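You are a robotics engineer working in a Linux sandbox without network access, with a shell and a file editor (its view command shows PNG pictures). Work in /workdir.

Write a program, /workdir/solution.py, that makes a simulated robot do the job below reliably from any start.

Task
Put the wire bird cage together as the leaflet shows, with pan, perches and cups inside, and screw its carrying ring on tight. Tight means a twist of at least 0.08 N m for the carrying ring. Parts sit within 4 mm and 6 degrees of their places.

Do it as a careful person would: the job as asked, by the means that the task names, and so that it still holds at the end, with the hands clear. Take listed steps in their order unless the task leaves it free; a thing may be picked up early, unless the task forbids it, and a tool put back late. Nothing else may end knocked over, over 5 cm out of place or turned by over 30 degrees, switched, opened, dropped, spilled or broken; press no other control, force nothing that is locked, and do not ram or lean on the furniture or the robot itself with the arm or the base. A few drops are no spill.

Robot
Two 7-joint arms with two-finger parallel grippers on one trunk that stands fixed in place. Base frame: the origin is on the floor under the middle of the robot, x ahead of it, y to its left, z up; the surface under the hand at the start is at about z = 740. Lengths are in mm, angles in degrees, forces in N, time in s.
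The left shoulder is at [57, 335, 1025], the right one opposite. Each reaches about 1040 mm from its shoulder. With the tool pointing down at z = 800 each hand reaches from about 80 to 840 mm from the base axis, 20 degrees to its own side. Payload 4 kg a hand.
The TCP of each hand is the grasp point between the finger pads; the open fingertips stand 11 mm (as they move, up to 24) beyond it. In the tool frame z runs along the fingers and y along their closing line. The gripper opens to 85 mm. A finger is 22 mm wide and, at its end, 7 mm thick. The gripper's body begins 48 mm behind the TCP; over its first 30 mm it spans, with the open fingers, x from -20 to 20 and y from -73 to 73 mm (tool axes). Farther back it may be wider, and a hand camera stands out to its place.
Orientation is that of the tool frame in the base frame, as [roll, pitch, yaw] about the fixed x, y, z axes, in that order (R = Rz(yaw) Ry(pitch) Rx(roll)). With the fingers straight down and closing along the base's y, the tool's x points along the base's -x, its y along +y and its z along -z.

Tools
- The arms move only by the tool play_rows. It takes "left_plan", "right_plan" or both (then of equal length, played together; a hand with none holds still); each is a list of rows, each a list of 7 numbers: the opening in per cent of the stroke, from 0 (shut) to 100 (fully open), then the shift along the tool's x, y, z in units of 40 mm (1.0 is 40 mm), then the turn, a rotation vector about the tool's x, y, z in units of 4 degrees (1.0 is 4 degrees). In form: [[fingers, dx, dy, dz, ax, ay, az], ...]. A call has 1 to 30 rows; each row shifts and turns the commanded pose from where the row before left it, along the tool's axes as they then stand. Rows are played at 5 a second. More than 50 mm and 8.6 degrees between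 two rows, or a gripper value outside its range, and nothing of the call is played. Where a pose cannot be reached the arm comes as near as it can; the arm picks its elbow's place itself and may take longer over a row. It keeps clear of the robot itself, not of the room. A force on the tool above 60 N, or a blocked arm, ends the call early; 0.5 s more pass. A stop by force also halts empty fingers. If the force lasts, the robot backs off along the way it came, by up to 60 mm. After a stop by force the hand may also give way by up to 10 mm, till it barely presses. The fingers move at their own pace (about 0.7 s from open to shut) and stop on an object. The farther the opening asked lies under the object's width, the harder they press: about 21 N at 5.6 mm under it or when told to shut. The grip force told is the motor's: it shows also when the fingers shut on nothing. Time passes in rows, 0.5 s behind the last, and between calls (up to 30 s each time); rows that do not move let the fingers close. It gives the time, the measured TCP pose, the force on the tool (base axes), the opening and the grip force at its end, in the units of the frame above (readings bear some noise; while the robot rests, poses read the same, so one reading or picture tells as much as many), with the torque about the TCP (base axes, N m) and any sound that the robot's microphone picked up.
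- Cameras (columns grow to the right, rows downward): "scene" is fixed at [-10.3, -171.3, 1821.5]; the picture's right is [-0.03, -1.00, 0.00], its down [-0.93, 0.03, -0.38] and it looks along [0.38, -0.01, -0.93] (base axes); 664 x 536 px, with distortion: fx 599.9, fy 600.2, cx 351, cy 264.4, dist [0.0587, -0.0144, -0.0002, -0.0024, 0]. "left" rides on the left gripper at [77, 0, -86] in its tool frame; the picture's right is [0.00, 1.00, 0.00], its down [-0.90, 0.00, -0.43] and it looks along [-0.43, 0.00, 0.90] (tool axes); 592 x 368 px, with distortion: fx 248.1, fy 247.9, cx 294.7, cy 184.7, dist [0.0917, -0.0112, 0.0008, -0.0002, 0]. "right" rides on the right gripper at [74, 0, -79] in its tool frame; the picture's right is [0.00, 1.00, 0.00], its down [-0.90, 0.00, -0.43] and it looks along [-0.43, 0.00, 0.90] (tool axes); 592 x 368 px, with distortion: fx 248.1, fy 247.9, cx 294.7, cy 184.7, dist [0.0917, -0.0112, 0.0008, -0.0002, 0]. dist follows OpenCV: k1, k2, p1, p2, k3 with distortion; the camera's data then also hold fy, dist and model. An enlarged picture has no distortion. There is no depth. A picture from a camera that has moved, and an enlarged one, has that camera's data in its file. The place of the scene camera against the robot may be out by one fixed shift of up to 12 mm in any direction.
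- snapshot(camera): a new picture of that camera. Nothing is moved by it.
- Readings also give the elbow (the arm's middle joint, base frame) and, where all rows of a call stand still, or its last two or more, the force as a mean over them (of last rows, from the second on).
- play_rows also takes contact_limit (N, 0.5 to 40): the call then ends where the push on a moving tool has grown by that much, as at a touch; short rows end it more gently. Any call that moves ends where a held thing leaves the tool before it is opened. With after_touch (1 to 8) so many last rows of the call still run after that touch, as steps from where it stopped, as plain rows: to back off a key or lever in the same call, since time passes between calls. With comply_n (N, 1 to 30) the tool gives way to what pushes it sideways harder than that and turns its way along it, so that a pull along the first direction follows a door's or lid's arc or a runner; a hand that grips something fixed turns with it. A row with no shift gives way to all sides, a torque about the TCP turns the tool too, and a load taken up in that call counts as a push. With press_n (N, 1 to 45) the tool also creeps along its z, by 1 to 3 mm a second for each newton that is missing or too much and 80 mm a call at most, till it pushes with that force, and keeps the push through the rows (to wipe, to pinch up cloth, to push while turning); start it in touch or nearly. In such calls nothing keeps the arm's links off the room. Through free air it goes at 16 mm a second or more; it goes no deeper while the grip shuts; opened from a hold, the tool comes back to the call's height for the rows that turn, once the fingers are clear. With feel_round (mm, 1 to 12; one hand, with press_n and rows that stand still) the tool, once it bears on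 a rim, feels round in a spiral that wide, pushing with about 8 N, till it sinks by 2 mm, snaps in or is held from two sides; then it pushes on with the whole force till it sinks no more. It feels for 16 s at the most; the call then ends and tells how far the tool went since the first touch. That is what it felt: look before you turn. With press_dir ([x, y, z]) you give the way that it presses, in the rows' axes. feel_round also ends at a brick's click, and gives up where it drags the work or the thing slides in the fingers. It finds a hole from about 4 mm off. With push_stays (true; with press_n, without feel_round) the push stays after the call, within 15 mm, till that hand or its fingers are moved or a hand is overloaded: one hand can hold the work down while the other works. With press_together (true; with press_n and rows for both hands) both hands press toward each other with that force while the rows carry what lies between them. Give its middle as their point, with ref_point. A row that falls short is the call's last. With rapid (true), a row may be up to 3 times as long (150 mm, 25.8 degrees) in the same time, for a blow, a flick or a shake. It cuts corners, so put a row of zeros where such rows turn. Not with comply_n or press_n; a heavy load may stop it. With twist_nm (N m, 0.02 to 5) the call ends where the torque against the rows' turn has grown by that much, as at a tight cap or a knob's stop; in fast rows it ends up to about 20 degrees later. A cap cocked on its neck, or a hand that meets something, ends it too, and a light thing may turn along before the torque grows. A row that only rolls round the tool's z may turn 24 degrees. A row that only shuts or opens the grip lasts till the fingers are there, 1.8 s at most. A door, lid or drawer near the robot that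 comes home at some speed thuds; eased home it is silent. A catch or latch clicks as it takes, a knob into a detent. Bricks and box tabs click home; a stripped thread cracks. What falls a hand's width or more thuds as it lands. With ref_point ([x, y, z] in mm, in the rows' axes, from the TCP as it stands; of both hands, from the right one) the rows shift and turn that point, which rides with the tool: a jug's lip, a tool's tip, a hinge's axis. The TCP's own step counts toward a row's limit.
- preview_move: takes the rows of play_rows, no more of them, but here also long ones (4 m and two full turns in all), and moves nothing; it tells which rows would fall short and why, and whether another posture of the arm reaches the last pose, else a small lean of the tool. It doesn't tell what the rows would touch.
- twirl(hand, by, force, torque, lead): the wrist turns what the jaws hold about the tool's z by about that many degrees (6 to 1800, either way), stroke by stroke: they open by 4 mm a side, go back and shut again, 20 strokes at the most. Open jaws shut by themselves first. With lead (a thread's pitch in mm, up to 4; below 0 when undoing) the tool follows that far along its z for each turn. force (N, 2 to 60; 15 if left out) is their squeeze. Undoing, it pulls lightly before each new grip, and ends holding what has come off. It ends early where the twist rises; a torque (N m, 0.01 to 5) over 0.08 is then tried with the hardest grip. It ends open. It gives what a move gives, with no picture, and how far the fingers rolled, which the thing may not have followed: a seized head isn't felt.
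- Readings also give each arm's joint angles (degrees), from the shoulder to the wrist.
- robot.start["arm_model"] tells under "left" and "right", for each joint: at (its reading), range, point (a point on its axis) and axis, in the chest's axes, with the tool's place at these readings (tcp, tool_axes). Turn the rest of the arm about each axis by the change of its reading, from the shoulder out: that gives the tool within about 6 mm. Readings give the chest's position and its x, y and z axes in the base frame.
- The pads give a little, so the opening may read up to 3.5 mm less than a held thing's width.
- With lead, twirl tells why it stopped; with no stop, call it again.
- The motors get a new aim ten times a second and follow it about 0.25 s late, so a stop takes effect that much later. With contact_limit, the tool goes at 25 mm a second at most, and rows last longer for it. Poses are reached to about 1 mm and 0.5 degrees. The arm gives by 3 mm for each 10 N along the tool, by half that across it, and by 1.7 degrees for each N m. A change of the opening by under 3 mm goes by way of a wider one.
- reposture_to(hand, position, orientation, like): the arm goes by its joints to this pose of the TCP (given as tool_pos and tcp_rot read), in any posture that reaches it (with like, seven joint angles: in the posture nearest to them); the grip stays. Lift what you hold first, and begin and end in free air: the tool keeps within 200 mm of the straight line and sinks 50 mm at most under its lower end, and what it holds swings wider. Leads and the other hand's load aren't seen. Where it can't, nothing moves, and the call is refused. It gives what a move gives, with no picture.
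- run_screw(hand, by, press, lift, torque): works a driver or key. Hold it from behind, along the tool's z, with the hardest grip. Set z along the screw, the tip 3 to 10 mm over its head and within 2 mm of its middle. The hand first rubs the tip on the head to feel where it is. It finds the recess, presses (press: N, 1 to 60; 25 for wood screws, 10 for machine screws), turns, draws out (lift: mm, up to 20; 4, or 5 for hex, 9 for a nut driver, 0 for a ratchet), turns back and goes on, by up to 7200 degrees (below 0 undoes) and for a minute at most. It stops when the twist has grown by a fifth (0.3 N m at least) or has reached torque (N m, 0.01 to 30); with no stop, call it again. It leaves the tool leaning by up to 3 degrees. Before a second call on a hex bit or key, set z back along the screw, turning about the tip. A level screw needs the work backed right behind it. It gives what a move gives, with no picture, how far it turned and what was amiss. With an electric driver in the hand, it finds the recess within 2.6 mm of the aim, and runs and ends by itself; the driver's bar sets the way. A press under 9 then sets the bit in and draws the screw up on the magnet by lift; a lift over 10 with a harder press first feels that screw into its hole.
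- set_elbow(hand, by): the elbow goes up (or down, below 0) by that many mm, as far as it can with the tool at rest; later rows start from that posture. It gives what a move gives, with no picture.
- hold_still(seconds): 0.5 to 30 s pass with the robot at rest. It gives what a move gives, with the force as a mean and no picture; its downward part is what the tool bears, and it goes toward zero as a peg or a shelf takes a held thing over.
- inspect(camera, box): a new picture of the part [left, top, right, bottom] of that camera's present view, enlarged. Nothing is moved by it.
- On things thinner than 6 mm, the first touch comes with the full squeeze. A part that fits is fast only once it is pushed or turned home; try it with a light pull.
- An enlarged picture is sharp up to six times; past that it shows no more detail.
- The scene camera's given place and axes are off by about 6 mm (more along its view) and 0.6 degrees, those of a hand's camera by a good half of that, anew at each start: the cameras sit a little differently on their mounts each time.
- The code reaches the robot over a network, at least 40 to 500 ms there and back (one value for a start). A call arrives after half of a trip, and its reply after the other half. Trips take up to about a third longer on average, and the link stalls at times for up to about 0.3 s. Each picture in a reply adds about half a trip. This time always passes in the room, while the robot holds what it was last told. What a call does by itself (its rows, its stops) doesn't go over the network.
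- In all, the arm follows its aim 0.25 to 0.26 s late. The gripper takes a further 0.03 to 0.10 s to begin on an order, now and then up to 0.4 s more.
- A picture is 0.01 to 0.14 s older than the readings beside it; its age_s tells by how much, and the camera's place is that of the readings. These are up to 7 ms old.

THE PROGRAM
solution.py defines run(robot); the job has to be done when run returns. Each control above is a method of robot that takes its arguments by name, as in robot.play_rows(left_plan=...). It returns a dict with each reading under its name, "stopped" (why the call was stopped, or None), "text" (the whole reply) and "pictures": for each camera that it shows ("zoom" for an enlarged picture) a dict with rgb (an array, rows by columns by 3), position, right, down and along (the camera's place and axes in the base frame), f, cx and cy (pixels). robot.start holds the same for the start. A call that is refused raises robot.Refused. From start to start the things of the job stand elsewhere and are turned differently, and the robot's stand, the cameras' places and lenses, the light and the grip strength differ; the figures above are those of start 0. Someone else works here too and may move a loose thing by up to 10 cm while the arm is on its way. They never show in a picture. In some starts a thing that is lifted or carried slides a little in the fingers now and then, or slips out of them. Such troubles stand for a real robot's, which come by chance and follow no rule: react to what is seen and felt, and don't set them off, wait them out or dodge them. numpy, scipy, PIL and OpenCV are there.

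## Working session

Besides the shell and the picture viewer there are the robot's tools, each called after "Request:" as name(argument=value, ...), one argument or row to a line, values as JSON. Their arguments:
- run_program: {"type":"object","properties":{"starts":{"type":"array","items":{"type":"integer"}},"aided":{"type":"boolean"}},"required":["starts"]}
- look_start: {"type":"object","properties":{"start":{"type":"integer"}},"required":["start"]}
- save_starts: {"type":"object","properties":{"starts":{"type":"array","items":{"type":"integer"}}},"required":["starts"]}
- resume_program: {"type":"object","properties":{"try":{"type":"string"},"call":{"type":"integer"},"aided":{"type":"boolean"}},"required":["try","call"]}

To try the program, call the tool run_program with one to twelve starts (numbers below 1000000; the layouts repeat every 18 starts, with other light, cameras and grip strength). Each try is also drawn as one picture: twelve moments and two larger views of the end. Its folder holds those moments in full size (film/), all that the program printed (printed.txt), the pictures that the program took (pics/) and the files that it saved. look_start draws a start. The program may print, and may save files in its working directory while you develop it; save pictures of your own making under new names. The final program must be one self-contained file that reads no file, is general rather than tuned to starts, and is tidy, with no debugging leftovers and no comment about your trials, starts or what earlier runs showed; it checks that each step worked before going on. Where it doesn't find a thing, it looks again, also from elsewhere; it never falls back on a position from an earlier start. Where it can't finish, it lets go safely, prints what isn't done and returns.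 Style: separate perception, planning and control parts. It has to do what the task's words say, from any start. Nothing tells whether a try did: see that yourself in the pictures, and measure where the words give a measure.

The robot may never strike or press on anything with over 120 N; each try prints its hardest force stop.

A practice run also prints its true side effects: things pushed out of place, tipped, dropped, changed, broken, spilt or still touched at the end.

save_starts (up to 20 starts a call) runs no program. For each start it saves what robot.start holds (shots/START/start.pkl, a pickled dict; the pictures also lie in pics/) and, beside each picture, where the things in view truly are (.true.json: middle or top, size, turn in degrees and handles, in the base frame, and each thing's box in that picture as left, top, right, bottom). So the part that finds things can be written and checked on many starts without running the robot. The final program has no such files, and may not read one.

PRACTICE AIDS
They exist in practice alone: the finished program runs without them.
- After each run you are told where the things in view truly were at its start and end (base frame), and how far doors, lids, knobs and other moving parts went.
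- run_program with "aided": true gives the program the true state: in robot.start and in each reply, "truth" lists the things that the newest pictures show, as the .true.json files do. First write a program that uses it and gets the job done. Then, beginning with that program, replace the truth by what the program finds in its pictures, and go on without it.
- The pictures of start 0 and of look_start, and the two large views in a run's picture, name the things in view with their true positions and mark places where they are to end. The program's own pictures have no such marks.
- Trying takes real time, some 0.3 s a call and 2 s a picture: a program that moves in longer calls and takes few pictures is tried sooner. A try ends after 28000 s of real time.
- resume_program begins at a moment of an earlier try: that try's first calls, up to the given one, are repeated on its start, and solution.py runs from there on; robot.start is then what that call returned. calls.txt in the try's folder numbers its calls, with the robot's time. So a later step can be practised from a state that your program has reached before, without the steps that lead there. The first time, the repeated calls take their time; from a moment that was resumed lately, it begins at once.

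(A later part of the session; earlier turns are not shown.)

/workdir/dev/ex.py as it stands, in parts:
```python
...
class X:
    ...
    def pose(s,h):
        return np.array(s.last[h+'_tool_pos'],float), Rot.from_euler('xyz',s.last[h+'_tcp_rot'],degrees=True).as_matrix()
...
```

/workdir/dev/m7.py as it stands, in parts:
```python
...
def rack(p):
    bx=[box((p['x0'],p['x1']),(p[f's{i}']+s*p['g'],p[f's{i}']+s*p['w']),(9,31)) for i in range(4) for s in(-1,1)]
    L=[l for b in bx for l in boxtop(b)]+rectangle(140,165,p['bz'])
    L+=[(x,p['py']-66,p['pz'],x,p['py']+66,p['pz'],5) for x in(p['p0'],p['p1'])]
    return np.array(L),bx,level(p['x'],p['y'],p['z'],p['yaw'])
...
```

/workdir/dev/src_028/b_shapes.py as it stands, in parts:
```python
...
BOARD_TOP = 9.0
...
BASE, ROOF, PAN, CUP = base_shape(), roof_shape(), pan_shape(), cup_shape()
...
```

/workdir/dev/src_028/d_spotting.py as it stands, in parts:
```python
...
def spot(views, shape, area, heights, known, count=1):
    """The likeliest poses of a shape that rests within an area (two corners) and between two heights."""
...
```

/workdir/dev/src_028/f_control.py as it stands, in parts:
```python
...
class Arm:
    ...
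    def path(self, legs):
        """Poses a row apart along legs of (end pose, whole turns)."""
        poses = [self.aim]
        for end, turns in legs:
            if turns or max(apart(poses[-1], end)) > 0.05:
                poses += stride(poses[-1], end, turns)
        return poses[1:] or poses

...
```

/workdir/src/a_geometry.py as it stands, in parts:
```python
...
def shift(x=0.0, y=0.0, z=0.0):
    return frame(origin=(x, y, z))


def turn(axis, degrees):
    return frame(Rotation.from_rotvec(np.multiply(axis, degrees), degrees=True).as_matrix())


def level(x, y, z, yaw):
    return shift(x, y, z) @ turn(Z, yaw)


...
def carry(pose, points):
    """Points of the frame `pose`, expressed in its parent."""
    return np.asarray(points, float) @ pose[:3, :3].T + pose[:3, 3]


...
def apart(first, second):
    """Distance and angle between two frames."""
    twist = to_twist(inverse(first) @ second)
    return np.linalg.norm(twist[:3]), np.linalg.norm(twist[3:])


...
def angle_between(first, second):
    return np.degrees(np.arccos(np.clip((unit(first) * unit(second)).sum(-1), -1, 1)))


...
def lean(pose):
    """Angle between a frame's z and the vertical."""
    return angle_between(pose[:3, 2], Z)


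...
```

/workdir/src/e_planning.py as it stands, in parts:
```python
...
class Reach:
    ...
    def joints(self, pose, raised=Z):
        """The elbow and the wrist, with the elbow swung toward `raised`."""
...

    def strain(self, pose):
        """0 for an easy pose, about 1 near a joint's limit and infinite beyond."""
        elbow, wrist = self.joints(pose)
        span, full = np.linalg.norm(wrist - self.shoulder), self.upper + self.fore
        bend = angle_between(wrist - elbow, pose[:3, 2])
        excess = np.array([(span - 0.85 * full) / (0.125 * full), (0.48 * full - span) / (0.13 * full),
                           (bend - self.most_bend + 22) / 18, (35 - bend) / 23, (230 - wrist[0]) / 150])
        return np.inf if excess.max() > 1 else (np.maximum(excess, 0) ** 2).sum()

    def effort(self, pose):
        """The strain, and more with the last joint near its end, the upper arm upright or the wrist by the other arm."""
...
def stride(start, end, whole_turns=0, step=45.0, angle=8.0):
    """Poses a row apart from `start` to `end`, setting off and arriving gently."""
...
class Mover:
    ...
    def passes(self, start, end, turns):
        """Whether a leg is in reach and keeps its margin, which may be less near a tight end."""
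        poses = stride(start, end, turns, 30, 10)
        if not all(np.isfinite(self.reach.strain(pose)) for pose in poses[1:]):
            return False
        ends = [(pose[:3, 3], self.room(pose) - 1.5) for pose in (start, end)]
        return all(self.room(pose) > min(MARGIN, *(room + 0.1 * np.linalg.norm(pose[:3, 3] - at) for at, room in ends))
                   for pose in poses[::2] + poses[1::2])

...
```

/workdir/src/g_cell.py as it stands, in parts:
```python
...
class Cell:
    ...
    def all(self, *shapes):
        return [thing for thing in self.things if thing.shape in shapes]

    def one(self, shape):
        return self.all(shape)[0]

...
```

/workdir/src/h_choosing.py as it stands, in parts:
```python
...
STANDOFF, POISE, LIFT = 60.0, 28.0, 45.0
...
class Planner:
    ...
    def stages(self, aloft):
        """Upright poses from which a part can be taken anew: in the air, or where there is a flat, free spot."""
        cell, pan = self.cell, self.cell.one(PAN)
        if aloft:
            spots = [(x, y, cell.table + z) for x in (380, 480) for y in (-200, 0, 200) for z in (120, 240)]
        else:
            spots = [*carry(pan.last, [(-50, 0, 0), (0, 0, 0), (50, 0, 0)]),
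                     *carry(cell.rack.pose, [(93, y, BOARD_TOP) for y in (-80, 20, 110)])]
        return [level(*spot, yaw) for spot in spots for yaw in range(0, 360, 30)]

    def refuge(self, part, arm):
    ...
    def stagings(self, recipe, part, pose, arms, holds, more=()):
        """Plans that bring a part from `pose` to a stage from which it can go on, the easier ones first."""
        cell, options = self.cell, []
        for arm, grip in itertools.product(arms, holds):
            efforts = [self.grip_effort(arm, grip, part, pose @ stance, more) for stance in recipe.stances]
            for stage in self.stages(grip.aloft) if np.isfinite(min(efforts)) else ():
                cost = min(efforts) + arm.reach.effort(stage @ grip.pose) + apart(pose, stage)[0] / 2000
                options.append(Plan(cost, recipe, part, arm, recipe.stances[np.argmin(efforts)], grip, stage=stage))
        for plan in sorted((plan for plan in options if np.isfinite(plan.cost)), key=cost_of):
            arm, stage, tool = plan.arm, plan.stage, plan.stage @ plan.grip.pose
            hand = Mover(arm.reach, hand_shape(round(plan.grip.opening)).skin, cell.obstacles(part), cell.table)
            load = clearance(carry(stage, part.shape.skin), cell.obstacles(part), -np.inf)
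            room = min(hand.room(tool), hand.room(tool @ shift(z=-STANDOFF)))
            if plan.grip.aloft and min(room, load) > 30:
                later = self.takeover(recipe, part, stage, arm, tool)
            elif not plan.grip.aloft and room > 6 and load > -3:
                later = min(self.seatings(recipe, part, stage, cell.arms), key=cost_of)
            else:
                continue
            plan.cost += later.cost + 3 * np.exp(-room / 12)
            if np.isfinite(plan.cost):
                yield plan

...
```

```bash
cd /workdir; cat src/b_shapes.py
```

```text
# ----------------------------------------------------------------------------
# Perception: the shapes of the kit's parts and of the hand
# ----------------------------------------------------------------------------

class Shape:
    """A rigid thing as the camera sees it: edges, wires, boxes and a body of revolution about z.

    `lines` are rows of two ends and a wire radius (0 for a plain edge); `boxes` and the
    `profile` of (radius, height) pairs are opaque; `bulk` are the boxes that a hand must avoid;
    `vague` are more lines, which help to spot the thing but not to measure it; a wall's
    `fittings` are the shape of the wires that tell its kind and its sides apart.
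    """

    def __init__(self, lines=(), boxes=(), profile=(), bulk=None, vague=(), fittings=None):
        self.fittings = fittings
        self.lines, self.vague = (np.array(rows, float).reshape(-1, 7) for rows in (lines, vague))
        self.boxes = np.array(boxes, float).reshape(-1, 2, 3)
        self.profile = np.array(profile, float).reshape(-1, 2)
        ends = np.vstack([self.lines[:, :3] - self.lines[:, 6:], self.lines[:, 3:6] + self.lines[:, 6:],
                          self.boxes.reshape(-1, 3), np.reshape([] if bulk is None else bulk, (-1, 3)),
                          *(np.c_[side * self.profile[:, [0, 0]], self.profile[:, 1]] for side in (-1, 1))])
        self.low, self.high = ends.min(0), ends.max(0)
        self.middle, self.radius = (self.low + self.high) / 2, np.linalg.norm(self.high - self.low) / 2
        self.corners = np.array(list(itertools.product(*zip(self.low, self.high))))
        self.bulk = np.array([(self.low, self.high)] if bulk is None else bulk, float)

    @cached_property
    def skin(self):
        """Points all over the faces of the bulk."""
        points = []
        for low, high in self.bulk:
            grid = np.stack(np.meshgrid(*(np.linspace(a, b, 2 + int((b - a) // 16)) for a, b in zip(low, high))), -1)
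            points.append(grid[((grid == low) | (grid == high)).any(-1)])
        return np.vstack(points)

    def distance(self, points):
        """How far the nearest of the points is from the bulk (negative inside)."""
        beyond = np.maximum(self.bulk[:, 0, None] - points, points - self.bulk[:, 1, None])
        return (np.linalg.norm(np.maximum(beyond, 0), axis=-1) + np.minimum(beyond.max(-1), 0)).min()

    def flanks(self, eye):
        """The straight sides of the body of revolution, as seen from `eye`."""
        lines = []
        for (r0, z0), (r1, z1) in zip(self.profile, self.profile[1:]):
            if z1 - z0 < 4:
                continue
            cosine = (r0 + (r1 - r0) * (eye[2] - z0) / (z1 - z0)) / max(np.hypot(*eye[:2]), 1e-6)
            if abs(cosine) < 1:
                for angle in np.arctan2(eye[1], eye[0]) + np.array([-1, 1]) * np.arccos(cosine):
                    c, s = np.cos(angle), np.sin(angle)
                    lines.append((r0 * c, r0 * s, z0, r1 * c, r1 * s, z1, 0))
        return np.array(lines).reshape(-1, 7)

    def outline(self, eye, spacing, roughly=False):
        """Points, directions and wire radii along all lines that `eye` can see."""
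        vague = self.vague if roughly else self.vague[:0]
        lines = np.vstack([vague, self.lines, self.flanks(eye)])
        spans = lines[:, 3:6] - lines[:, :3]
        ends = np.cumsum(np.linalg.norm(spans, axis=1))
        walked = np.arange(spacing / 2, ends[-1], spacing)
        index = np.searchsorted(ends, walked)
        tangents = unit(spans)[index]
        points = lines[index, 3:6] - tangents * (ends[index] - walked)[:, None]
        seen = (index < len(vague)) | ~self.hides(points, eye)
        return points[seen], tangents[seen], lines[index, 6][seen]

    def hides(self, points, eye):
        """Which points have an opaque part of this shape between them and `eye`."""
        way = eye - points
        way = np.where(abs(way) < 1e-9, 1e-9, way)
        hidden = np.zeros(len(points), bool)
        for low, high in self.boxes:
            first, second = (low + 0.1 - points) / way, (high - 0.1 - points) / way
            enter, leave = np.minimum(first, second).max(1), np.maximum(first, second).min(1)
            hidden |= (leave > np.maximum(enter, 0)) & (enter < 1)
        if len(self.profile):
            radii, heights = self.profile.T
            size = max(np.ptp(heights), radii.max())
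            nearest = np.maximum(((np.array([0, 0, heights.mean()]) - points) * unit(way)).sum(1) - 1.2 * size, 0)
            steps = nearest[:, None] + np.r_[0.5, 1, np.linspace(2, 2.4 * size, 16)]
            probes = points[:, None] + unit(way)[:, None] * steps[..., None]
            wall = np.interp(probes[..., 2], heights, radii)
            between = (probes[..., 2] > heights[0] + 0.1) & (probes[..., 2] < heights[-1] - 0.1)
            hidden |= (between & (np.hypot(probes[..., 0], probes[..., 1]) < wall - 0.15)).any(1)
        return hidden


def chain(points, radius=0.0):
    return [(*a, *b, radius) for a, b in zip(points, points[1:])]


def loop(points, radius=0.0):
    return chain([*points, points[0]], radius)


def arc(radius, first, last, steps, pose=SAME):
    angles = np.radians(np.linspace(first, last, steps + 1))
    return list(carry(pose, np.c_[np.cos(angles), np.sin(angles), 0 * angles] * radius))


def circle(radius, pose=SAME, wire=0.0):
    return chain(arc(radius, 0, 360, 36, pose), wire)


def box(xs, ys, zs):
    return tuple(zip(sorted(xs), sorted(ys), sorted(zs)))


def centred(half_x, half_y, zs):
    return box((-half_x, half_x), (-half_y, half_y), zs)


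def lid(of_box, wire=0.0):
    """The four upper edges of a box."""
    (x0, y0, _), (x1, y1, z) = of_box
    return loop([(x0, y0, z), (x1, y0, z), (x1, y1, z), (x0, y1, z)], wire)


# The base's frame: origin under its middle, x along its length.
FLOOR_Z = 14.0
POST_TOP = 156.0
WALL_AT = (100.0, 70.0)

# A wall's frame: origin in the middle of its lower edge, x along it, y toward the inside of the cage.
WALL_HEIGHT, WIRE, BAR, BAR_PITCH = 140.0, 1.5, 0.8, 13.32
HOOK_X, HOOK_Y, PERCH_Z = 40.0, 7.8, 91.0
HOLDER_X, HOLDER_Y, HOLDER_Z = 30.0, 22.7, 100.0

CUP_RADIUS, CUP_STEP, CUP_HEIGHT = 18.5, 16.0, 32.0
NUT_RADIUS, NUT_HEIGHT, LOOP_Z = 12.0, 12.0, 31.0
HUB_RADIUS, HUB_TOP, STUD_TOP = 12.5, 76.0, 85.0
PAN_HALF, PAN_HEIGHT = (90.3, 60.2), 18.0
BOARD_TOP = 9.0


def base_shape():
    """The plate with four posts; each post has a slot toward either neighbour."""
    plate = centred(117.1, 87.1, (0, FLOOR_Z - 0.9))
    lines, boxes, bulk = lid(plate), [plate], [plate]
    inner, bottom, slot, outer = -7.9, -3.45, 2.12, 7.9
    section = np.array([(outer, outer), (inner, outer), (inner, slot), (bottom, slot), (bottom, -slot),
                        (inner, -slot), (inner, inner), (-slot, inner), (-slot, bottom), (slot, bottom),
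                        (slot, inner), (outer, inner)])
    blocks = np.array([(bottom, outer, bottom, outer), (inner, bottom, slot, outer), (slot, outer, inner, bottom),
                       (inner, -slot, inner, -slot), (inner, outer, inner, outer)])
    for sides in itertools.product((-1, 1), repeat=2):
        corners = (section + WALL_AT) * sides
        lines += loop([(x, y, POST_TOP) for x, y in corners])
        lines += [(x, y, FLOOR_Z + 20, x, y, POST_TOP - 2, 0) for x, y in corners[[0, 1, 2, 5, 6, 7, 10, 11]]]
        *pieces, post = (box((block[:2] + WALL_AT[0]) * sides[0], (block[2:] + WALL_AT[1]) * sides[1],
                             (FLOOR_Z, POST_TOP)) for block in blocks)
        boxes += pieces
        bulk.append(post)
    return Shape(lines, boxes, bulk=bulk)


def wall_shape(half_width, fittings):
    """A wire frame with upright bars, two rails and the wires of its fittings."""
    end, top, bars = half_width - WIRE, WALL_HEIGHT - WIRE, int(half_width / 14)
    lines = loop([(-end, 0, WIRE), (end, 0, WIRE), (end, 0, top), (-end, 0, top)], WIRE)
    lines += [(x, 0, 4, x, 0, top - 3, BAR) for x in BAR_PITCH * np.arange(-bars, bars + 1)]
    lines += [(3 - end, 0, z, end - 3, 0, z, 1.05) for z in (30, 100)]
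    extra = Shape(fittings)
    return Shape(lines + fittings, bulk=[centred(half_width, WIRE, (0, WALL_HEIGHT)), (extra.low, extra.high)],
                 fittings=extra)


def hook_wires():
    bend = [(-9.5, 0, 11), *arc(6.8, 180, 360, 6, turn(X, 90)), (9.5, 0, 11)]
    return [line for x in (-HOOK_X, HOOK_X) for line in chain(list(carry(shift(x, HOOK_Y, PERCH_Z + 1), bend)), 1.0)]


def holder_wires():
    return [line for x in (-HOLDER_X, HOLDER_X) for line in circle(17, shift(x, HOLDER_Y, HOLDER_Z), 1.0)]


def door_wires():
    return loop([(33.4, 0, 30), *arc(33.4, 0, 180, 12, shift(z=79.8) @ turn(X, 90)), (-33.4, 0, 30)], 1.9)


def roof_shape():
    """A frame with a dome of wires that meet under the hub."""
    rim = 9.7
    outer, inner = centred(110.9, 80.9, (0, rim)), centred(96.8, 66.8, (0, rim))
    lines = lid(outer) + lid(inner) + lid(centred(110.9, 80.9, (0, 0))) + lid(centred(73.8, 51.7, (0, 42.1)), 0.9)
    lines += circle(HUB_RADIUS, shift(z=HUB_TOP)) + circle(17, shift(z=57.8))
    dome = [(99, 69, 31), (88, 61, 43), (74, 52, 51), (52, 36, 58), (13, 13, STUD_TOP)]
    boxes = [box((-110.9, 110.9), (side * 66.8, side * 80.9), (0, rim)) for side in (-1, 1)]
    boxes += [box((side * 96.8, side * 110.9), (-80.9, 80.9), (0, rim)) for side in (-1, 1)]
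    return Shape(lines, boxes, [(17, 54), (17, 57.8), (HUB_RADIUS, 57.8), (HUB_RADIUS, HUB_TOP)],
                 [outer] + [centred(x, y, (0, z)) for x, y, z in dome])


def pan_shape():
    corner = 6.0
    rim = [point for k, sides in enumerate([(1, 1), (-1, 1), (-1, -1), (1, -1)]) for point in
           arc(corner, 90 * k, 90 * k + 90, 3, shift(*np.multiply(np.subtract(PAN_HALF, corner), sides), PAN_HEIGHT))]
    x, y = np.subtract(PAN_HALF, 1)
    floor, upright = centred(x, y, (0, 1)), (0, PAN_HEIGHT)
    sides = [solid for side in (-1, 1) for solid in (box((-x, x), (side * y, side * (y + 1)), upright),
                                                     box((side * x, side * (x + 1)), (-y, y), upright))]
    return Shape(loop(rim), [floor, *sides], bulk=[floor, *sides], vague=lid(floor))


def cup_shape():
    lines = circle(10.8) + circle(CUP_RADIUS, shift(z=CUP_STEP))
    lines += circle(CUP_RADIUS, shift(z=CUP_HEIGHT)) + circle(16.1, shift(z=CUP_HEIGHT))
    return Shape(lines, profile=[(10.8, 0), (14.7, 8), (14.7, CUP_STEP), (CUP_RADIUS, CUP_STEP),
                                 (CUP_RADIUS, CUP_HEIGHT)])


def ring_shape():
    """A knurled nut under a loop that stands in its x-z plane."""
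    lines = circle(NUT_RADIUS) + circle(NUT_RADIUS, shift(z=NUT_HEIGHT))
    lines += circle(16, shift(z=LOOP_Z) @ turn(X, 90), 2.2)
    return Shape(lines, profile=[(NUT_RADIUS, 0), (NUT_RADIUS, NUT_HEIGHT), (5, 15)])


def perch_shape():
    """A rod along z, with its origin in the middle."""
    return Shape(circle(5, shift(z=-67)) + circle(5, shift(z=67)), profile=[(5, -67), (5, 67)])


RACK_SLOTS = (-115.0, -40.0, 55.4, 125.5)
RACK_MIDDLE = -35.0
RACK_PERCHES = (72.0, 115.0)
LYING = turn(X, 90)
RACK_PLACES = [*(shift(RACK_MIDDLE, y, BOARD_TOP) @ turn(X, -5) for y in RACK_SLOTS),
               *(shift(x, -80, 24) @ LYING for x in RACK_PERCHES)]


def rack_shape():
    """The board with a pair of rails for each wall and two cradles for each perch."""
    board = centred(140, 165, (0, BOARD_TOP))
    rails = [box((RACK_MIDDLE - 55, RACK_MIDDLE + 55), (y + 2.45 * side, y + 11 * side), (BOARD_TOP, 31))
             for y in RACK_SLOTS for side in (-1, 1)]
    cradles = [box((x - 10, x + 10), (y - 5, y + 5), (BOARD_TOP, 26)) for x in RACK_PERCHES for y in (-35, -125)]
    return Shape([line for solid in [board] + rails for line in lid(solid)], [board] + rails,
                 bulk=[board] + rails + cradles)


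def leaflet_shape():
    """A sheet that leans back on its stand, with the lines between its pictures."""
    half, sheet = 210.0, shift(0, -96.5, 2) @ turn(X, 63.1)
    strokes = [[(-half, 191), (-half, 0), (half, 0), (half, 191)], [(-half, 101), (half, 101)],
               [(-half, 191), (half, 191)], [(0, 0), (0, 191)], *([(x, 101), (x, 191)] for x in (-99.5, 99.5))]
    lines = [line for stroke in strokes for line in chain(list(carry(sheet, [(x, y, 0) for x, y in stroke])))]
    steps = carry(sheet, np.outer(np.linspace(0, 295, 7), Y))
    return Shape(lines, bulk=[box((-half, half), (y, 96), (0, z)) for y, z in zip(steps[:, 1], steps[1:, 2])])


BASE, ROOF, PAN, CUP = base_shape(), roof_shape(), pan_shape(), cup_shape()
RING, PERCH, RACK, LEAFLET = ring_shape(), perch_shape(), rack_shape(), leaflet_shape()
LONG_WALL = wall_shape(95.85, hook_wires())
RINGED_WALL = wall_shape(65.85, holder_wires())
DOOR_WALL = wall_shape(65.85, door_wires())

FULL_GAP = 85.0


def fingertip(gap):
    """How far the fingertips stand beyond the TCP at an opening."""
    return np.sqrt(57.5 ** 2 - (gap / 2 - 5.7) ** 2) - 33.1


def pads_shape():
    """The edges of the open finger pads that the hand's own camera sees, in the tool frame."""
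    tip, root, lines = 8.7, -28.7, []
    for side in (-1, 1):
        face, seam, back = side * 42.55, side * 44.03, side * 49.07
        lines += [(8, face, tip, -8, face, tip, 0), (-10.92, face, tip - 3, -10.92, face, root + 4, 0)]
        lines += [(10.92, y, tip - 5, 10.92, y, root + 2, 0) for y in (seam, back)]
        lines += [(10.92, seam, z, 10.92, back, z, 0) for z in (tip - 3.43, root)]
    return Shape(lines)


PADS = pads_shape()


@lru_cache(maxsize=None)
def hand_shape(gap):
    """The gripper, its camera and the wrist, in the tool frame."""
    half, tip = gap / 2, fingertip(gap)
    solids = [centred(40, 44, (-135, -80)), box((-58, -30), (-16, 16), (-135, -74)), centred(48, 48, (-355, -125))]
    knuckle, crank = np.array([half + 32, tip - 48]), np.array([max(half + 32, 65), -61 - 0.28 * gap])
    links = np.linspace(knuckle, crank, 4)
    for side in (-1, 1):
        solids += [box((-11, 11), (side * half, side * (half + 7)), (tip - 40, tip)),
                   box((-7, 7), (side * (half + 7), side * (half + 13)), (tip - 42, tip - 9)),
                   box((-19, 19), (side * half, side * (half + 18)), (tip - 58, tip - 40)),
                   box((-19, 19), (side * max(half - 22, 0), side * (half + 18)), (-98, tip - 56))]
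        solids += [box((-11, 11), (side * half, side * out), (-98, front + 2))
                   for out, front in zip(links[1:, 0], links[:-1, 1])]
    camera = [box((60, 102), (-15, 15), (-112, -72)), box((30, 92), (-47, 47), (-175, -108))]
    return Shape(boxes=solids, bulk=solids + camera)
```

```bash
cd /workdir; cat dev/t3.py; cat dev/all3.sh; cat dev/smoke.py | head -120; nproc
```

```text
import mock; from mock import *
import lib, traceback
lib.locate=locate; lib.say=lib.log=log
Arm.calibrate=lambda self: True
def _grasp(self, part, width, _g=Arm.grasp):
    self.robot.width=width; _g(self, part, width)
Arm.grasp=_grasp
def _feel(self, way, force, _f=Arm.feel):
    if force==2.5: _f(self, way*28/40, force); return True
    return _f(self, way, force)
Arm.feel=_feel
def _half(self, _h=Handler.half_turn):
    self.n=getattr(self,'n',0)+1; _h(self); return self.n>2
Handler.half_turn=_half
def _take(self,tasks,_t=Job.take):
    t0=time.time(); _t(self,tasks); p=self.handler.plan
    out.append(f"{p.part.name.split()[0][:4]}:{p.arm.side[0]}{p.recipe.grips.index(p.grip) if p.grip in p.recipe.grips else 'H%d'%p.recipe.holds.index(p.grip)}/{p.cost:.1f}")
Job.take=_take
def _ho(self,_h=Job.hand_over):
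    _h(self); p=self.handler.plan; out.append(f"->{p.arm.side[0]}{p.recipe.grips.index(p.grip) if p.grip in p.recipe.grips else -p.recipe.holds.index(p.grip)}/{p.cost:.1f}")
Job.hand_over=_ho
def _find(self,thing): thing.pose=thing.last; out.append('[find]')
Scout.find=_find
lib.print=lambda *a: out.append('['+' '.join(map(str,a))+']')
for n in map(int,sys.argv[1:]) if len(sys.argv)>1 else range(18):
    t0=time.time(); r=Mock(n); out=[]
    def _survey(self):
        seed(self.cell,truth(n)); self.surveyed=True
        for t in self.cell.things:
            if t.pose is None: t.pose={LEAFLET:level(800,-150,740,-90),RING:level(420,-720,740,30)}[t.shape]
    Scout.survey=_survey
    try: run(r)
    except Exception: traceback.print_exc()
    print(n,' '.join(out),f't={r.t:.0f} calls={r.calls} cpu={time.time()-t0:.0f}',flush=True)
cd /workdir/dev; S=${1:-t3.py}
export OMP_NUM_THREADS=1 OPENBLAS_NUM_THREADS=1
(timeout 570 python3 $S 0 1 2 3 4 5 6 7 8 > /tmp/a.txt 2>&1 &  timeout 570 python3 $S 9 10 11 12 13 14 15 16 17 > /tmp/b.txt 2>&1; wait); cat /tmp/a.txt /tmp/b.txt
# runs the built solution.py against an ideal robot, in a scratch folder
import os, sys, runpy
sys.path.insert(0,'/workdir/dev'); import mock
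os.makedirs('/tmp/smoke',exist_ok=True); os.chdir('/tmp/smoke')
G={}; exec(compile(open('/workdir/solution.py').read(),'solution.py','exec'),G)
np=G['np']; n=int(sys.argv[1]) if len(sys.argv)>1 else 1
fake=lambda views,shape,guess,play,others=(): G['Fit'](guess,1.0)
G['_locate' if '_locate' in G else 'locate']=fake
if 'overlay' in G: G['overlay']=lambda *a,**k: np.zeros((8,8,3),np.uint8)
exec(open('/workdir/dev/xcommon.py').read(),G)
true=G['from_truth'](mock.truth(n))
def spot(views,shape,area,heights,known,count=1):
    c=[t.pose for t in true if t.shape is shape and not any(s is shape and np.linalg.norm(p[:3,3]-t.pose[:3,3])<20 for p,s in known)]
    return c[:1] or [G['level'](800,-150,740,-90)]
G['spot']=spot; G['trace_all']=lambda *a: []
Arm=G['Arm']; r=mock.Mock(n)
def _grasp(self,part,width,_g=Arm.grasp): r.width=width; _g(self,part,width)
Arm.grasp=_grasp
def _half(self,_h=G['Handler'].half_turn): self.n=getattr(self,'n',0)+1; _h(self); return self.n>2
G['Handler'].half_turn=_half
def _feel(self, way, force, _f=Arm.feel):
    if force==2.5: _f(self, way*28/40, force); return True
    return _f(self, way, force)
Arm.feel=_feel
r.d['time_s']=0
G['run'](r); print('smoke ended',r.calls,'calls',round(r.t),'s')
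2
```

```bash
cd /workdir; cat src/c_fitting.py src/d_spotting.py
```

```text
# ----------------------------------------------------------------------------
# Perception: fitting a shape's outline to pictures
# ----------------------------------------------------------------------------

class View:
    """A picture without distortion and the frame of its camera (x right, y down, z ahead).

    `screens` are the (pose, shape) pairs of the hands, which hide what lies behind them.
    """

    def __init__(self, picture, pose, screens=()):
        self.rgb, self.focal = picture["rgb"], picture["f"]
        self.centre = np.array([picture["cx"], picture["cy"]]) - 0.5
        self.size = np.array(self.rgb.shape[1::-1])
        self.pose, self.eye, self.screens = pose, pose[:3, 3], list(screens)

    @cached_property
    def smooth(self):
        return cv2.GaussianBlur(self.rgb.astype(np.float32), (0, 0), 0.8)

    def project(self, points):
        """Pixels and depths of points."""
        local = carry(inverse(self.pose), points)
        depth = np.maximum(local[..., 2], 1e-3)
        return local[..., :2] / depth[..., None] * self.focal + self.centre, depth

    def ray(self, pixels):
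        flat = (np.asarray(pixels, float) - self.centre) / self.focal
        return unit(np.concatenate([flat, np.ones_like(flat[..., :1])], -1) @ self.pose[:3, :3].T)

    def at_height(self, pixels, height):
        ray = self.ray(pixels)
        return self.eye + ray * (height - self.eye[2]) / np.minimum(ray[..., 2:], -1e-3)

    def shows(self, points, others=()):
        """Which points are inside the picture and hidden neither by a hand nor by `others`."""
        pixels, depth = self.project(points)
        seen = (depth > 30) & np.all((pixels > 3) & (pixels < self.size - 4), axis=-1)
        for pose, shape in [*self.screens, *others]:
            back = inverse(pose)
            seen[seen] = ~shape.hides(carry(back, points[seen]), carry(back, self.eye))
        return seen


class Trace:
    """The outline of a shape at a pose in one view, with the edge strength across it."""

    MOST_POINTS = 600

    def __init__(self, view, shape, pose, others=()):
        self.view = view
        eye = carry(inverse(pose), view.eye)
        spacing = np.clip(4 * np.linalg.norm(eye - shape.middle) / view.focal, 0.5, 5)
        points, tangents, radii = shape.outline(eye, spacing)
        pixels, depth = view.project(carry(pose, points))
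        run = view.project(carry(pose, points + 0.2 * tangents))[0] - pixels
        broadside = np.linalg.norm(run, axis=1) * depth / view.focal > 0.04
        keep = np.flatnonzero(view.shows(carry(pose, points), others) & broadside)
        if len(keep) > self.MOST_POINTS:
            keep = keep[np.linspace(0, len(keep) - 1, self.MOST_POINTS).astype(int)]
        self.points, self.pixels, self.along = points[keep], pixels[keep], unit(run[keep])
        self.across = self.along[:, ::-1] * [1, -1]
        self.scale = view.focal / depth[keep]
        self.half_width = radii[keep] * self.scale
        self.trust, self.found = np.zeros(len(keep)), self.pixels

    def __len__(self):
        return len(self.points)

    def strength(self, reach):
        """Edge strength (0 to 1) at whole-pixel offsets from -reach to reach across each point."""
        wire = np.where(self.half_width > 0, np.hypot(self.half_width, 0.8), 0)[:, None]

        def slope(offsets):
            rise = 0
            for along, side in itertools.product((-1.5, 0, 1.5), (-1, 1)):
                at = (self.pixels[:, None] + (offsets + 0.7 * side)[..., None] * self.across[:, None]
                      + along * self.along[:, None]).astype(np.float32)
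                rise = rise + side * cv2.remap(self.view.smooth, at[..., 0], at[..., 1], cv2.INTER_LINEAR,
                                               borderMode=cv2.BORDER_REPLICATE)
            return np.linalg.norm(rise, axis=-1) / 3

        offsets = np.arange(-reach, reach + 1.0)
        value = slope(offsets - wire)
        if wire.any():
            value = np.sqrt(value * slope(offsets + wire))
        return value / (value + 25)

    def match(self, tolerance):
        """Finds the best edge within about `tolerance` mm of each point."""
        spread = np.maximum(tolerance * self.scale, 1.0)
        reach = int(np.ceil(2 * spread.max())) + 1
        value = self.strength(reach)
        left, middle, right = value[:, :-2], value[:, 1:-1], value[:, 2:]
        offsets = np.arange(1 - reach, reach) + 0.5 * (right - left) / np.maximum(2 * middle - left - right, 1e-6)
        peak = (middle >= left) & (middle > right) & (middle > 0.2)
        merit = np.where(peak, middle * np.exp(-0.5 * np.minimum((offsets / spread[:, None]) ** 2, 50)), 0)
        rows, best = np.arange(len(self)), merit.argmax(1)
        self.trust = np.where(merit[rows, best] > 0.02, middle[rows, best], 0)
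        self.found = self.pixels + np.where(self.trust > 0, offsets[rows, best], 0)[:, None] * self.across

    def misfit(self, pose):
        """How far (px) each point lies from its matched edge at that pose."""
        return ((self.view.project(carry(pose, self.points))[0] - self.found) * self.across).sum(1)

    def on_edge(self, pose):
        """Which points lie on their edges, given that the camera's aim may be a tenth of a degree off."""
        sways = np.radians(list(itertools.product((0, -0.05, 0.05, -0.1, 0.1), repeat=2))) * self.view.focal
        close = (self.trust > 0) & (abs(self.misfit(pose) - sways @ self.across.T) < np.maximum(0.45 * self.scale, 0.9))
        return close[close.sum(1).argmax()]

    def rates(self, pose):
        """Pixels across the outline for a small twist of the shape."""
        relative = inverse(self.view.pose) @ pose
        local = carry(relative, self.points)
        flat = local[:, :2] / local[:, 2:]
        pull = np.c_[self.across, -(self.across * flat).sum(1)] * self.view.focal / local[:, 2:] @ relative[:3, :3]
        return np.c_[pull, np.radians(np.cross(self.points, pull))]


@dataclass
class Fit:
    """Where a shape was found. `quality` is the share of its outline that lies on edges."""
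    pose: np.ndarray
    quality: float = 0.0
    traces: list = field(default_factory=list)


def leeway(spread, about=SAME):
    """The twists by which a shape may be off: `spread` (three shifts, three turns) in its frame `about`."""
    axes = about[:3, :3]
    swing = np.radians(np.cross(about[:3, 3], axes.T).T)
    return np.block([[axes, swing], [np.zeros((3, 3)), axes]]) * np.maximum(spread, 1e-3)


def trace_all(views, shape, pose, others=()):
    traces = (Trace(view, shape, pose, others) for view in views)
    return [trace for trace in traces if len(trace) >= 8]


def search(traces, pose, play):
    """The pose with the strongest outline within the leeway `play` of the given one."""
    random = np.random.default_rng(0)
    rates = [trace.rates(pose) @ play for trace in traces]
    reaches = [int(np.clip(2.5 * np.linalg.norm(rate, axis=1).max(), 4, 150)) for rate in rates]
    profiles = [trace.strength(reach).astype(np.float32) for trace, reach in zip(traces, reaches)]
    profiles = [profile - cv2.blur(profile, (41, 1)) * 0.7 for profile in profiles]
    in_mm = np.vstack([rate / trace.scale[:, None] for rate, trace in zip(rates, traces)])
    stiffness = in_mm.T @ in_mm / len(in_mm)
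    tries = np.vstack([np.zeros(6), random.normal(size=(2000, 6))])
    for blur in np.geomspace(max(0.22 * np.sqrt(np.trace(stiffness)), 0.3), 0.2, 7):
        score = -0.003 * (tries ** 2).sum(1)
        for trace, rate, reach, profile in zip(traces, rates, reaches, profiles):
            soft = cv2.GaussianBlur(profile, (0, 1), max(blur * np.median(trace.scale), 0.5))
            rows = np.arange(0, len(trace), 2)
            columns = np.clip(np.rint(tries @ rate[rows].T).astype(int) + reach, 0, 2 * reach)
            score = score + soft[rows, columns].sum(1) * 2 / len(in_mm)
        best = tries[np.argsort(-score)[:80]]
        jitter = np.linalg.cholesky(np.linalg.inv(stiffness / blur ** 2 + 4 * np.eye(6)))
        tries = np.vstack([best, np.repeat(best, 8, 0) + 0.6 * random.normal(size=(640, 6)) @ jitter.T])
    return pose @ from_twist(play @ best[0])


def adjust(traces, pose, guess, play, tolerance):
    """Robust least squares on matched traces, held loosely to the guess."""
    for softening in (2, 1, 1):
        normal, pull = np.eye(6), -np.linalg.solve(play, to_twist(inverse(guess) @ pose))
        for trace in traces:
            misfit, rate = trace.misfit(pose), trace.rates(pose) @ play
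            outlying = misfit / np.maximum(0.5 * tolerance * trace.scale, 0.6) / softening
            weight = trace.trust / (0.25 + (0.15 * trace.scale) ** 2) / (1 + outlying ** 2) * min(1, 150 / len(trace))
            normal = normal + rate.T @ (rate * weight[:, None])
            pull = pull - rate.T @ (misfit * weight)
        pose = pose @ from_twist(play @ np.linalg.solve(normal, pull))
    return pose


def locate(views, shape, guess, play, others=()):
    """Finds a shape within the leeway `play` of a guess. `others` are (pose, shape) pairs that may hide it."""
    pose = guess
    for share in (1, 0.3):
        traces = trace_all(views, shape, pose, others)
        if not traces:
            return Fit(guess)
        pose = search(traces, pose, play * share)
    for tolerance in (0.8, 0.5, 0.35):
        traces = trace_all(views, shape, pose, others)
        if not traces:
            return Fit(guess)
        for trace in traces:
            trace.match(tolerance)
        pose = adjust(traces, pose, guess, play, tolerance)
    return Fit(pose, np.concatenate([trace.on_edge(pose) for trace in traces]).mean(), traces)



# ----------------------------------------------------------------------------
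# Perception: spotting a shape anywhere on the table
# ----------------------------------------------------------------------------

BEARINGS, STRETCHES = 8, 8
SIGHTLINES = unit([way for way in itertools.product(range(-2, 3), repeat=3) if max(map(abs, way)) == 2])
SMALL = 50.0    # things within this radius show as round spots
FLAT = 15.0     # things may lie on what is lower than this


@lru_cache(maxsize=None)
def sketch(shape, sightline, count=72):
    """Columns of `count` points of a shape's outline and then of their directions, as seen along a sightline."""
    eye = shape.middle + 450 * SIGHTLINES[sightline]
    points, tangents, _ = shape.outline(eye, (shape.high - shape.low).max() / 100, roughly=True)
    keep = np.flatnonzero(abs(tangents @ SIGHTLINES[sightline]) < 0.95)
    keep = keep[np.linspace(0, len(keep) - 1, count).astype(int)]
    return np.vstack([points[keep], tangents[keep]]).T.astype(np.float32)


class EdgeMap:
    """The edges of a view by direction, without those of the hands and of the `known` (pose, shape) pairs."""

    def __init__(self, view, known, table):
        self.view, self.scale, self.levels = view, view.focal / (1.1 * (view.eye[2] - table)), {}
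        across, down = (cv2.Sobel(view.smooth, -1, *order, scale=1 / 8) for order in ((1, 0), (0, 1)))
        doubled = ((across + 1j * down) ** 2).sum(-1)
        slope = np.sqrt(abs(doubled))
        strength = slope ** 2 / (slope ** 2 + (3 + 0.05 * cv2.blur(view.smooth.mean(-1), (25, 25))) ** 2)
        self.open = np.zeros(strength.shape, np.uint8)
        self.open[2:-2, 2:-2] = 1
        solids = [(pose, solid) for pose, shape in view.screens for solid in shape.boxes]
        solids += [(pose, solid) for pose, shape in known for solid in shape.bulk
                   if solid[1, 2] > FLAT or lean(pose) > 20]
        for pose, (low, high) in solids:
            pixels, depth = view.project(carry(pose, list(itertools.product(*zip(low - 2, high + 2)))))
            if depth.min() > 5:
                cv2.fillConvexPoly(self.open, cv2.convexHull(pixels.astype(np.int32)), 0)
        self.planes = [self.open * strength * np.maximum(-np.cos(np.angle(doubled) - 2 * np.pi * k / BEARINGS), 0) ** 2
                       for k in range(BEARINGS)]

    def level(self, tolerance):
        """How much more than by chance there is an edge within `tolerance` mm of each pixel."""
        if tolerance not in self.levels:
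            size, wide = 2 * round(tolerance * self.scale) + 1, (round((8 * tolerance + 20) * self.scale),) * 2
            share = cv2.blur(self.open.astype(np.float32), wide) + 1e-3
            near = (self.open * cv2.blur(cv2.dilate(plane.astype(np.float32), np.ones((size, size))), (3, 3))
                    for plane in self.planes)
            self.levels[tolerance] = np.array([self.open * (plane - cv2.blur(plane, wide) / share) for plane in near])
        return self.levels[tolerance]

    def roundness(self, points):
        """For each point, how well edges of all directions gather about it, and whether it is in view."""
        pixels, _ = self.view.project(points)
        column, row = np.clip(pixels + 0.5, 0, self.view.size - 1).astype(int).T
        return np.array([np.sort(self.level(16)[:, row, column], axis=0)[:3].mean(0), self.open[row, column]])

    def tally(self, shape, poses, tolerance):
        """For each pose and stretch of the shape's outline, its support and the share of it that is in view."""
        view, result = self.view, np.zeros((2, len(poses), STRETCHES), np.float32)
        middles = poses[:, :3, :3] @ shape.middle + poses[:, :3, 3]
        pixels, depth = view.project(middles)
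        border = 0.7 * shape.radius * self.scale
        inside = np.flatnonzero(np.all((pixels > -border) & (pixels < view.size + border), axis=1) & (depth > 100))
        outward = np.einsum("ni,nij->nj", view.eye - middles[inside], poses[inside, :3, :3])
        sightlines = (outward @ SIGHTLINES.T).argmax(1)
        for sightline in np.unique(sightlines):
            rows = inside[sightlines == sightline]
            relative = (inverse(view.pose) @ poses[rows]).astype(np.float32)
            points, tangents = np.split(relative[:, :3, :3] @ sketch(shape, sightline), 2, axis=2)
            points = points + relative[:, :3, 3:]
            flat = points[:, :2] / np.maximum(points[:, 2:], 1)
            run = tangents[:, :2] - flat * tangents[:, 2:]
            bearing = np.rint(np.arctan2(run[:, 1], run[:, 0]) * (BEARINGS / np.pi)).astype(int) % BEARINGS
            column, row = (np.clip(flat[:, k] * view.focal + float(view.centre[k] + 0.5), 0, view.size[k] - 1)
                           .astype(int) for k in (0, 1))
            for total, values in zip(result, (self.level(tolerance)[bearing, row, column], self.open[row, column])):
                total[rows] = values.reshape(len(rows), STRETCHES, -1).mean(2)
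        return result


def wall_rests(shape):
    """Flat on its back, or propped up by its fittings."""
    propped = np.degrees(np.arctan2(shape.high[1] - WIRE, shape.fittings.middle[2]))
    return [(LYING, 360), (turn(X, propped - 90), 360)]


# The ways in which a shape may be tipped on the table, each with the yaw after which it looks the same again.
RESTS = {BASE: [(SAME, 180)], ROOF: [(SAME, 180)], PAN: [(SAME, 180)], RACK: [(SAME, 360)],
         LEAFLET: [(turn(Z, -135), 90)], PERCH: [(LYING, 180)],
         CUP: [(SAME, 1), (turn(X, 65), 360), (LYING, 360)],
         RING: [(SAME, 180), (turn(X, 106), 360), (turn(Y, 79), 360)],
         **{wall: wall_rests(wall) for wall in (LONG_WALL, RINGED_WALL, DOOR_WALL)}}


def lowest(shape, pose):
    """The height of a shape's lowest point."""
    return min([*(carry(pose, shape.lines[:, :3])[:, 2] - shape.lines[:, 6]), *carry(pose, shape.boxes)[..., 2].flat])


def resting(pose, aside, height, tilt, yaw):
    """The leeway of a thing that rests at about that pose."""
    return leeway((aside, aside, height, tilt, tilt, yaw), frame(pose[:3, :3].T))


def roughly(shape, pose):
    """The leeway of a thing whose place is known to a few mm."""
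    tilt = 3 if lean(pose) > 20 else 2 if shape is ROOF or shape.fittings else 0.3
    return resting(pose, 3, 3, tilt, max(np.degrees(3 / shape.radius), 2))


def distinct(shape, poses, scores, spacing, count):
    """Indices of the best poses that put the shape's corners `spacing` apart."""
    order = np.argsort(-scores)[:200 * count]
    corners = poses[order, :3, :3] @ shape.corners.T + poses[order, :3, 3:]
    chosen, left = [], np.ones(len(order), bool)
    while left.any() and len(chosen) < count:
        best = left.argmax()
        chosen.append(order[best])
        left &= np.linalg.norm(corners - corners[best], axis=1).mean(1) > spacing
    return chosen


def spot(views, shape, area, heights, known, count=1):
    """The likeliest poses of a shape that rests within an area (two corners) and between two heights."""
    maps = [EdgeMap(view, known, heights[0]) for view in views]
    step, random = np.clip(shape.radius / 9, 7, 22), np.random.default_rng(0)
    ways = np.array([turn(Z, yaw) @ shift(*-carry(tipped, shape.middle)[:2], -lowest(shape, tipped)) @ tipped
                     for tipped, period in RESTS[shape]
                     for yaw in np.arange(0, period, np.degrees(1.3 * step / shape.radius))], np.float32)

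    def poses_of(tries):
        """From rows of x, y, z, more yaw and the number of a way of lying."""
        poses = ways[tries[:, 4].astype(int)]
        flat = (poses[:, 0] + 1j * poses[:, 1]) * np.exp(1j * tries[:, 3:4])
        poses[:, 0], poses[:, 1] = flat.real, flat.imag
        poses[:, :3, 3] += tries[:, :3]
        return poses

    def roundness(places):
        support, seen = sum(edges.roundness(places + 18 * Z) for edges in maps)
        return support / (seen + 0.5)

    def scores(tries, tolerance):
        poses = poses_of(tries)
        support, seen = sum(edges.tally(shape, poses, tolerance) for edges in maps)
        stretches = support / (seen + 1.0)
        merit = stretches.mean(1) - 0.6 * stretches.std(1)
        return merit + 0.3 * roundness(tries[:, :3]) if shape.radius < SMALL else merit

    grid = np.meshgrid(*(np.arange(*ends, step) for ends in np.transpose(area)), np.mean(heights))
    places = np.stack(grid, -1).reshape(-1, 3)
    if shape.radius < SMALL:
        places = places[np.argsort(-roundness(places))[:600]]
    tries = np.array([(*place, 0, way) for place in places for way in range(len(ways))], np.float32)
    tries = tries[distinct(shape, poses_of(tries), scores(tries, 0.7 * step), 2 * step, 120)]
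    for tolerance in step * np.repeat([0.45, 0.25, 0.12], 2):
        near = np.repeat(tries[:, None], 50, 1)
        near[:, 1:] += random.normal(size=near[:, 1:].shape) * tolerance * [1, 1, 1, 1 / shape.radius, 0]
        near[..., 2] = np.clip(near[..., 2], *heights)
        merit = scores(near.reshape(-1, 5), tolerance).reshape(len(tries), -1)
        tries = near[np.arange(len(near)), merit.argmax(1)]
        tries = tries[distinct(shape, poses_of(tries), merit.max(1), step, max(count, int(0.7 * len(tries))))]
    poses = poses_of(tries[:count]).astype(float)
    return [frame(Rotation.from_matrix(pose[:3, :3]).as_matrix(), pose[:3, 3]) for pose in poses]


def recognise(views, shape, guesses, others):
    """The best fit of a shape near any of the guesses. A wall is also tried a bar further on and the other way round."""
    def near(guess):
        fit = locate(views, shape, guess, roughly(shape, guess), others)
        seen, whole = (1 + sum(map(len, traces)) for traces in (fit.traces, trace_all(views, shape, fit.pose)))
        fit.quality *= min(seen / whole / 0.85, 1)
        return fit

    fit = max(map(near, guesses), key=lambda fit: fit.quality)
    if shape.fittings:
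        for way in (-BAR_PITCH, BAR_PITCH):
            while (further := near(fit.pose @ shift(way))).quality > fit.quality + 0.02:
                fit = further
        front, back = (locate(views, shape.fittings, fit.pose @ turn(Z, yaw), leeway([0.4] * 3 + [0.1] * 3), others)
                       for yaw in (0, 180))
        if back.quality > front.quality + 0.15:
            fit.pose = fit.pose @ turn(Z, 180)
        if max(front.quality, back.quality) < 0.4:
            fit.quality = 0
    return fit
```

```bash
cd /workdir; cp -r src dev/src_031; python3 - <<'PYEOF'
import sys
sys.path.insert(0,'/workdir/dev'); from p import sub
sub('e_planning.py', '''    def strain(self, pose):
        """0 for an easy pose, about 1 near a joint's limit and infinite beyond."""
        elbow, wrist = self.joints(pose)
        span, full = np.linalg.norm(wrist - self.shoulder), self.upper + self.fore
        bend = angle_between(wrist - elbow, pose[:3, 2])
        excess = np.array([(span - 0.85 * full) / (0.125 * full), (0.48 * full - span) / (0.13 * full),
                           (bend - self.most_bend + 22) / 18, (35 - bend) / 23, (230 - wrist[0]) / 150])
        return np.inf if excess.max() > 1 else (np.maximum(excess, 0) ** 2).sum()
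''', '''    def excess(self, pose):
        """How near a pose is to each of the arm's limits: 0 while it is easy and 1 at the limit."""
        elbow, wrist = self.joints(pose)
        span, full = np.linalg.norm(wrist - self.shoulder), self.upper + self.fore
        bend = angle_between(wrist - elbow, pose[:3, 2])
        return np.maximum([(span - 0.85 * full) / (0.125 * full), (0.48 * full - span) / (0.13 * full),
                           (bend - self.most_bend + 22) / 18, (35 - bend) / 23, (230 - wrist[0]) / 150], 0)

    def strain(self, pose):
        """0 for an easy pose, about 1 near a joint's limit and infinite beyond."""
        excess = self.excess(pose)
        return np.inf if excess.max() > 1 else (excess ** 2).sum()
''')
sub('e_planning.py', '''        """Whether a leg is in reach and keeps its margin, which may be less near a tight end."""
        poses = stride(start, end, turns, 30, 10)
        if not all(np.isfinite(self.reach.strain(pose)) for pose in poses[1:]):
            return False
''', '''        """Whether a leg stays in reach and keeps its margin, which may be less near a tight end."""
        poses, bounds = stride(start, end, turns, 30, 10), np.maximum(self.reach.excess(start) + 0.05, 1)
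        if any((self.reach.excess(pose) > bounds).any() for pose in poses):
            return False
''')
sub('h_choosing.py', '''        """Upright poses from which a part can be taken anew: in the air, or where there is a flat, free spot."""
        cell, pan = self.cell, self.cell.one(PAN)
        if aloft:
            spots = [(x, y, cell.table + z) for x in (380, 480) for y in (-200, 0, 200) for z in (120, 240)]
        else:
            spots = [*carry(pan.last, [(-50, 0, 0), (0, 0, 0), (50, 0, 0)]),
                     *carry(cell.rack.pose, [(93, y, BOARD_TOP) for y in (-80, 20, 110)])]
        return [level(*spot, yaw) for spot in spots for yaw in range(0, 360, 30)]
''', '''        """Poses from which a part can be taken anew: about upright in the air, or where there is a flat, free spot."""
        cell, pan = self.cell, self.cell.one(PAN)
        if aloft:
            spots = [(x, y, cell.table + z) for x in (380, 480) for y in (-200, 0, 200) for z in (120, 240)]
        else:
            spots = [*carry(pan.last, [(-50, 0, 0), (0, 0, 0), (50, 0, 0)]),
                     *carry(cell.rack.pose, [(93, y, BOARD_TOP) for y in (-80, 20, 110)])]
        return [level(*spot, yaw) @ turn(X, tipped) for spot in spots for yaw in range(0, 360, 30)
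                for tipped in ((0, 30) if aloft else (0,))]
''')
sub('h_choosing.py', '''                cost = min(efforts) + arm.reach.effort(stage @ grip.pose) + apart(pose, stage)[0] / 2000
''', '''                effort = max(arm.reach.effort(stage @ grip.pose @ shift(z=-back)) for back in (0, STANDOFF))
                cost = min(efforts) + effort + apart(pose, stage)[0] / 2000 + lean(stage) / 150
''')
PYEOF
cd dev; time python3 t3.py 2 7 11
```

```text
2 pan:r0/1.2 long:l4/0.4 long:l1/0.9 door:l0/0.4 ring:lH8/5.5 ->r4/2.9 perc:r0/1.4 perc:r0/1.4 cup:r0/0.0 cup:l0/0.4 roof:r0/0.1 carr:r0/0.5 t=408 calls=294 cpu=48
7 pan:r1/1.4 long:l4/0.4 long:r1/2.6 door:r0/0.6 ring:l5/0.8 perc:r0/1.5 perc:l0/1.5 cup:r0/0.3 cup:r0/0.3 roof:r7/0.2 carr:rH8/2.1 carr:r0/0.2 t=452 calls=307 cpu=49
11 pan:r1/1.0 long:l0/0.7 long:lH2/1.2 ->r4/0.5 door:r1/0.8 ring:l5/0.9 perc:r0/1.5 perc:r0/1.5 cup:r0/0.0 cup:r0/0.4 roof:r1/0.2 carr:rH2/3.4 ->l-6/1.0 carr:r0/0.1 t=473 calls=324 cpu=68/workdir/src/f_control.py:90: UserWarning: Gimbal lock detected. Setting third angle to zero since it is not possible to uniquely determine all angles.
  stopped = self.call("play_rows", **{f"{self.side}_plan": rows[:30]}, **options)["stopped"]

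real	2m47.489s
user	2m45.454s
sys	0m0.579s
```

```bash
cd /workdir; cat dev/mock.py; ls shots | tr '\n' ' '
```

```text
# ideal robot for testing the planning alone
from lib import *
import copy
SHAPE_NAMES={}; _count={'call':0}
VERB=False
def log(*a):
    if VERB: print(*a)
say=log
class Spy: pass
exec(open('/workdir/dev/xcommon.py').read())
def truth(s):
    seen={}
    for c in ['scene','right','left']:
        for t in json.load(open(f'/workdir/shots/{s}/pics/000_{c}.true.json'))['things']: seen[(t['name'],tuple(t['centre']))]=t
    return list(seen.values())
class Mock:
    class Refused(Exception): pass
    def __init__(s,n):
        s.start=pickle.load(open(f'/workdir/shots/{n}/start.pkl','rb')); s.d={k:v for k,v in s.start.items() if k.startswith(('left','right'))}
        s.T={h:frame(Rotation.from_euler('xyz',s.d[h+'_tcp_rot'],degrees=True).as_matrix(),s.d[h+'_tool_pos']) for h in('left','right')}
        ch=frame(np.array(s.start['chest axes']).T,s.start['chest position']); s.R={h:Reach(s.start['arm_model'][h],ch) for h in s.T}
        s.width=0; s.t=0; s.calls=0; s.worst=0
    def play_rows(s,left_plan=None,right_plan=None,**k):
        h='left' if left_plan else 'right'; rows=left_plan or right_plan; s.calls+=1
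        for r in rows:
            s.T[h]=s.T[h]@from_twist(np.array(r[1:])*[40,40,40,4,4,4]); s.t+=.2
            assert np.linalg.norm(r[1:4])*40<=50 and np.linalg.norm(r[4:])*4<=(8.6 if abs(r[4])+abs(r[5])>1e-6 else 24),r
        s.t+=.6
        if 'press_n' in k: s.T[h]=shift(z=-1)@s.T[h]
        s.d[h+'_tool_pos']=s.T[h][:3,3]; s.d[h+'_tcp_rot']=Rotation.from_matrix(s.T[h][:3,:3]).as_euler('xyz',degrees=True)
        s.d[h+'_elbow']=s.R[h].joints(s.T[h])[0];  s.d[h+"_joint angles"]=[0]*6+[s.R[h].roll(s.T[h])]; s.d[h+'_finger_gap']=rows[-1][0]*.85 if rows[-1][0]>0 else s.width
        return dict(s.d,stopped=None,text='')
    def inspect(s,camera,box):
        s.t+=.3; s.calls+=1
        return dict(pictures={'zoom':dict(rgb=np.zeros((368,592,3),np.uint8),f=248,cx=296,cy=184)})
def locate(views,shape,guess,play,others=()): return Fit(guess,1.0)
def _prev(s,left_plan=None,right_plan=None):
    rows=left_plan or right_plan; assert 1<=len(rows)<=30; s.calls+=1; s.t+=.3
    return dict(text='every row is in reach',stopped=None)
Mock.preview_move=_prev
Mock.set_elbow=lambda s,hand,by: dict(s.d,stopped=None,text='')
def _rep(s,hand,position,orientation,like):
    s.T[hand]=frame(Rotation.from_euler('xyz',orientation,degrees=True).as_matrix(),position)
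    return s.play_rows(**{hand+'_plan':[[s.d[hand+'_finger_gap']/.85,0,0,0,0,0,0]]})
Mock.reposture_to=_rep
0 1 10 11 12 13 14 15 16 17 2 3 4 5 6 7 8 9 
```

Request:
save_starts(
  starts=[56,74],
)

```text
shots/56: start.pkl, pics/000_scene.true.json, pics/000_right.true.json, pics/000_left.true.json
shots/74: start.pkl, pics/000_scene.true.json, pics/000_right.true.json, pics/000_left.true.json
```

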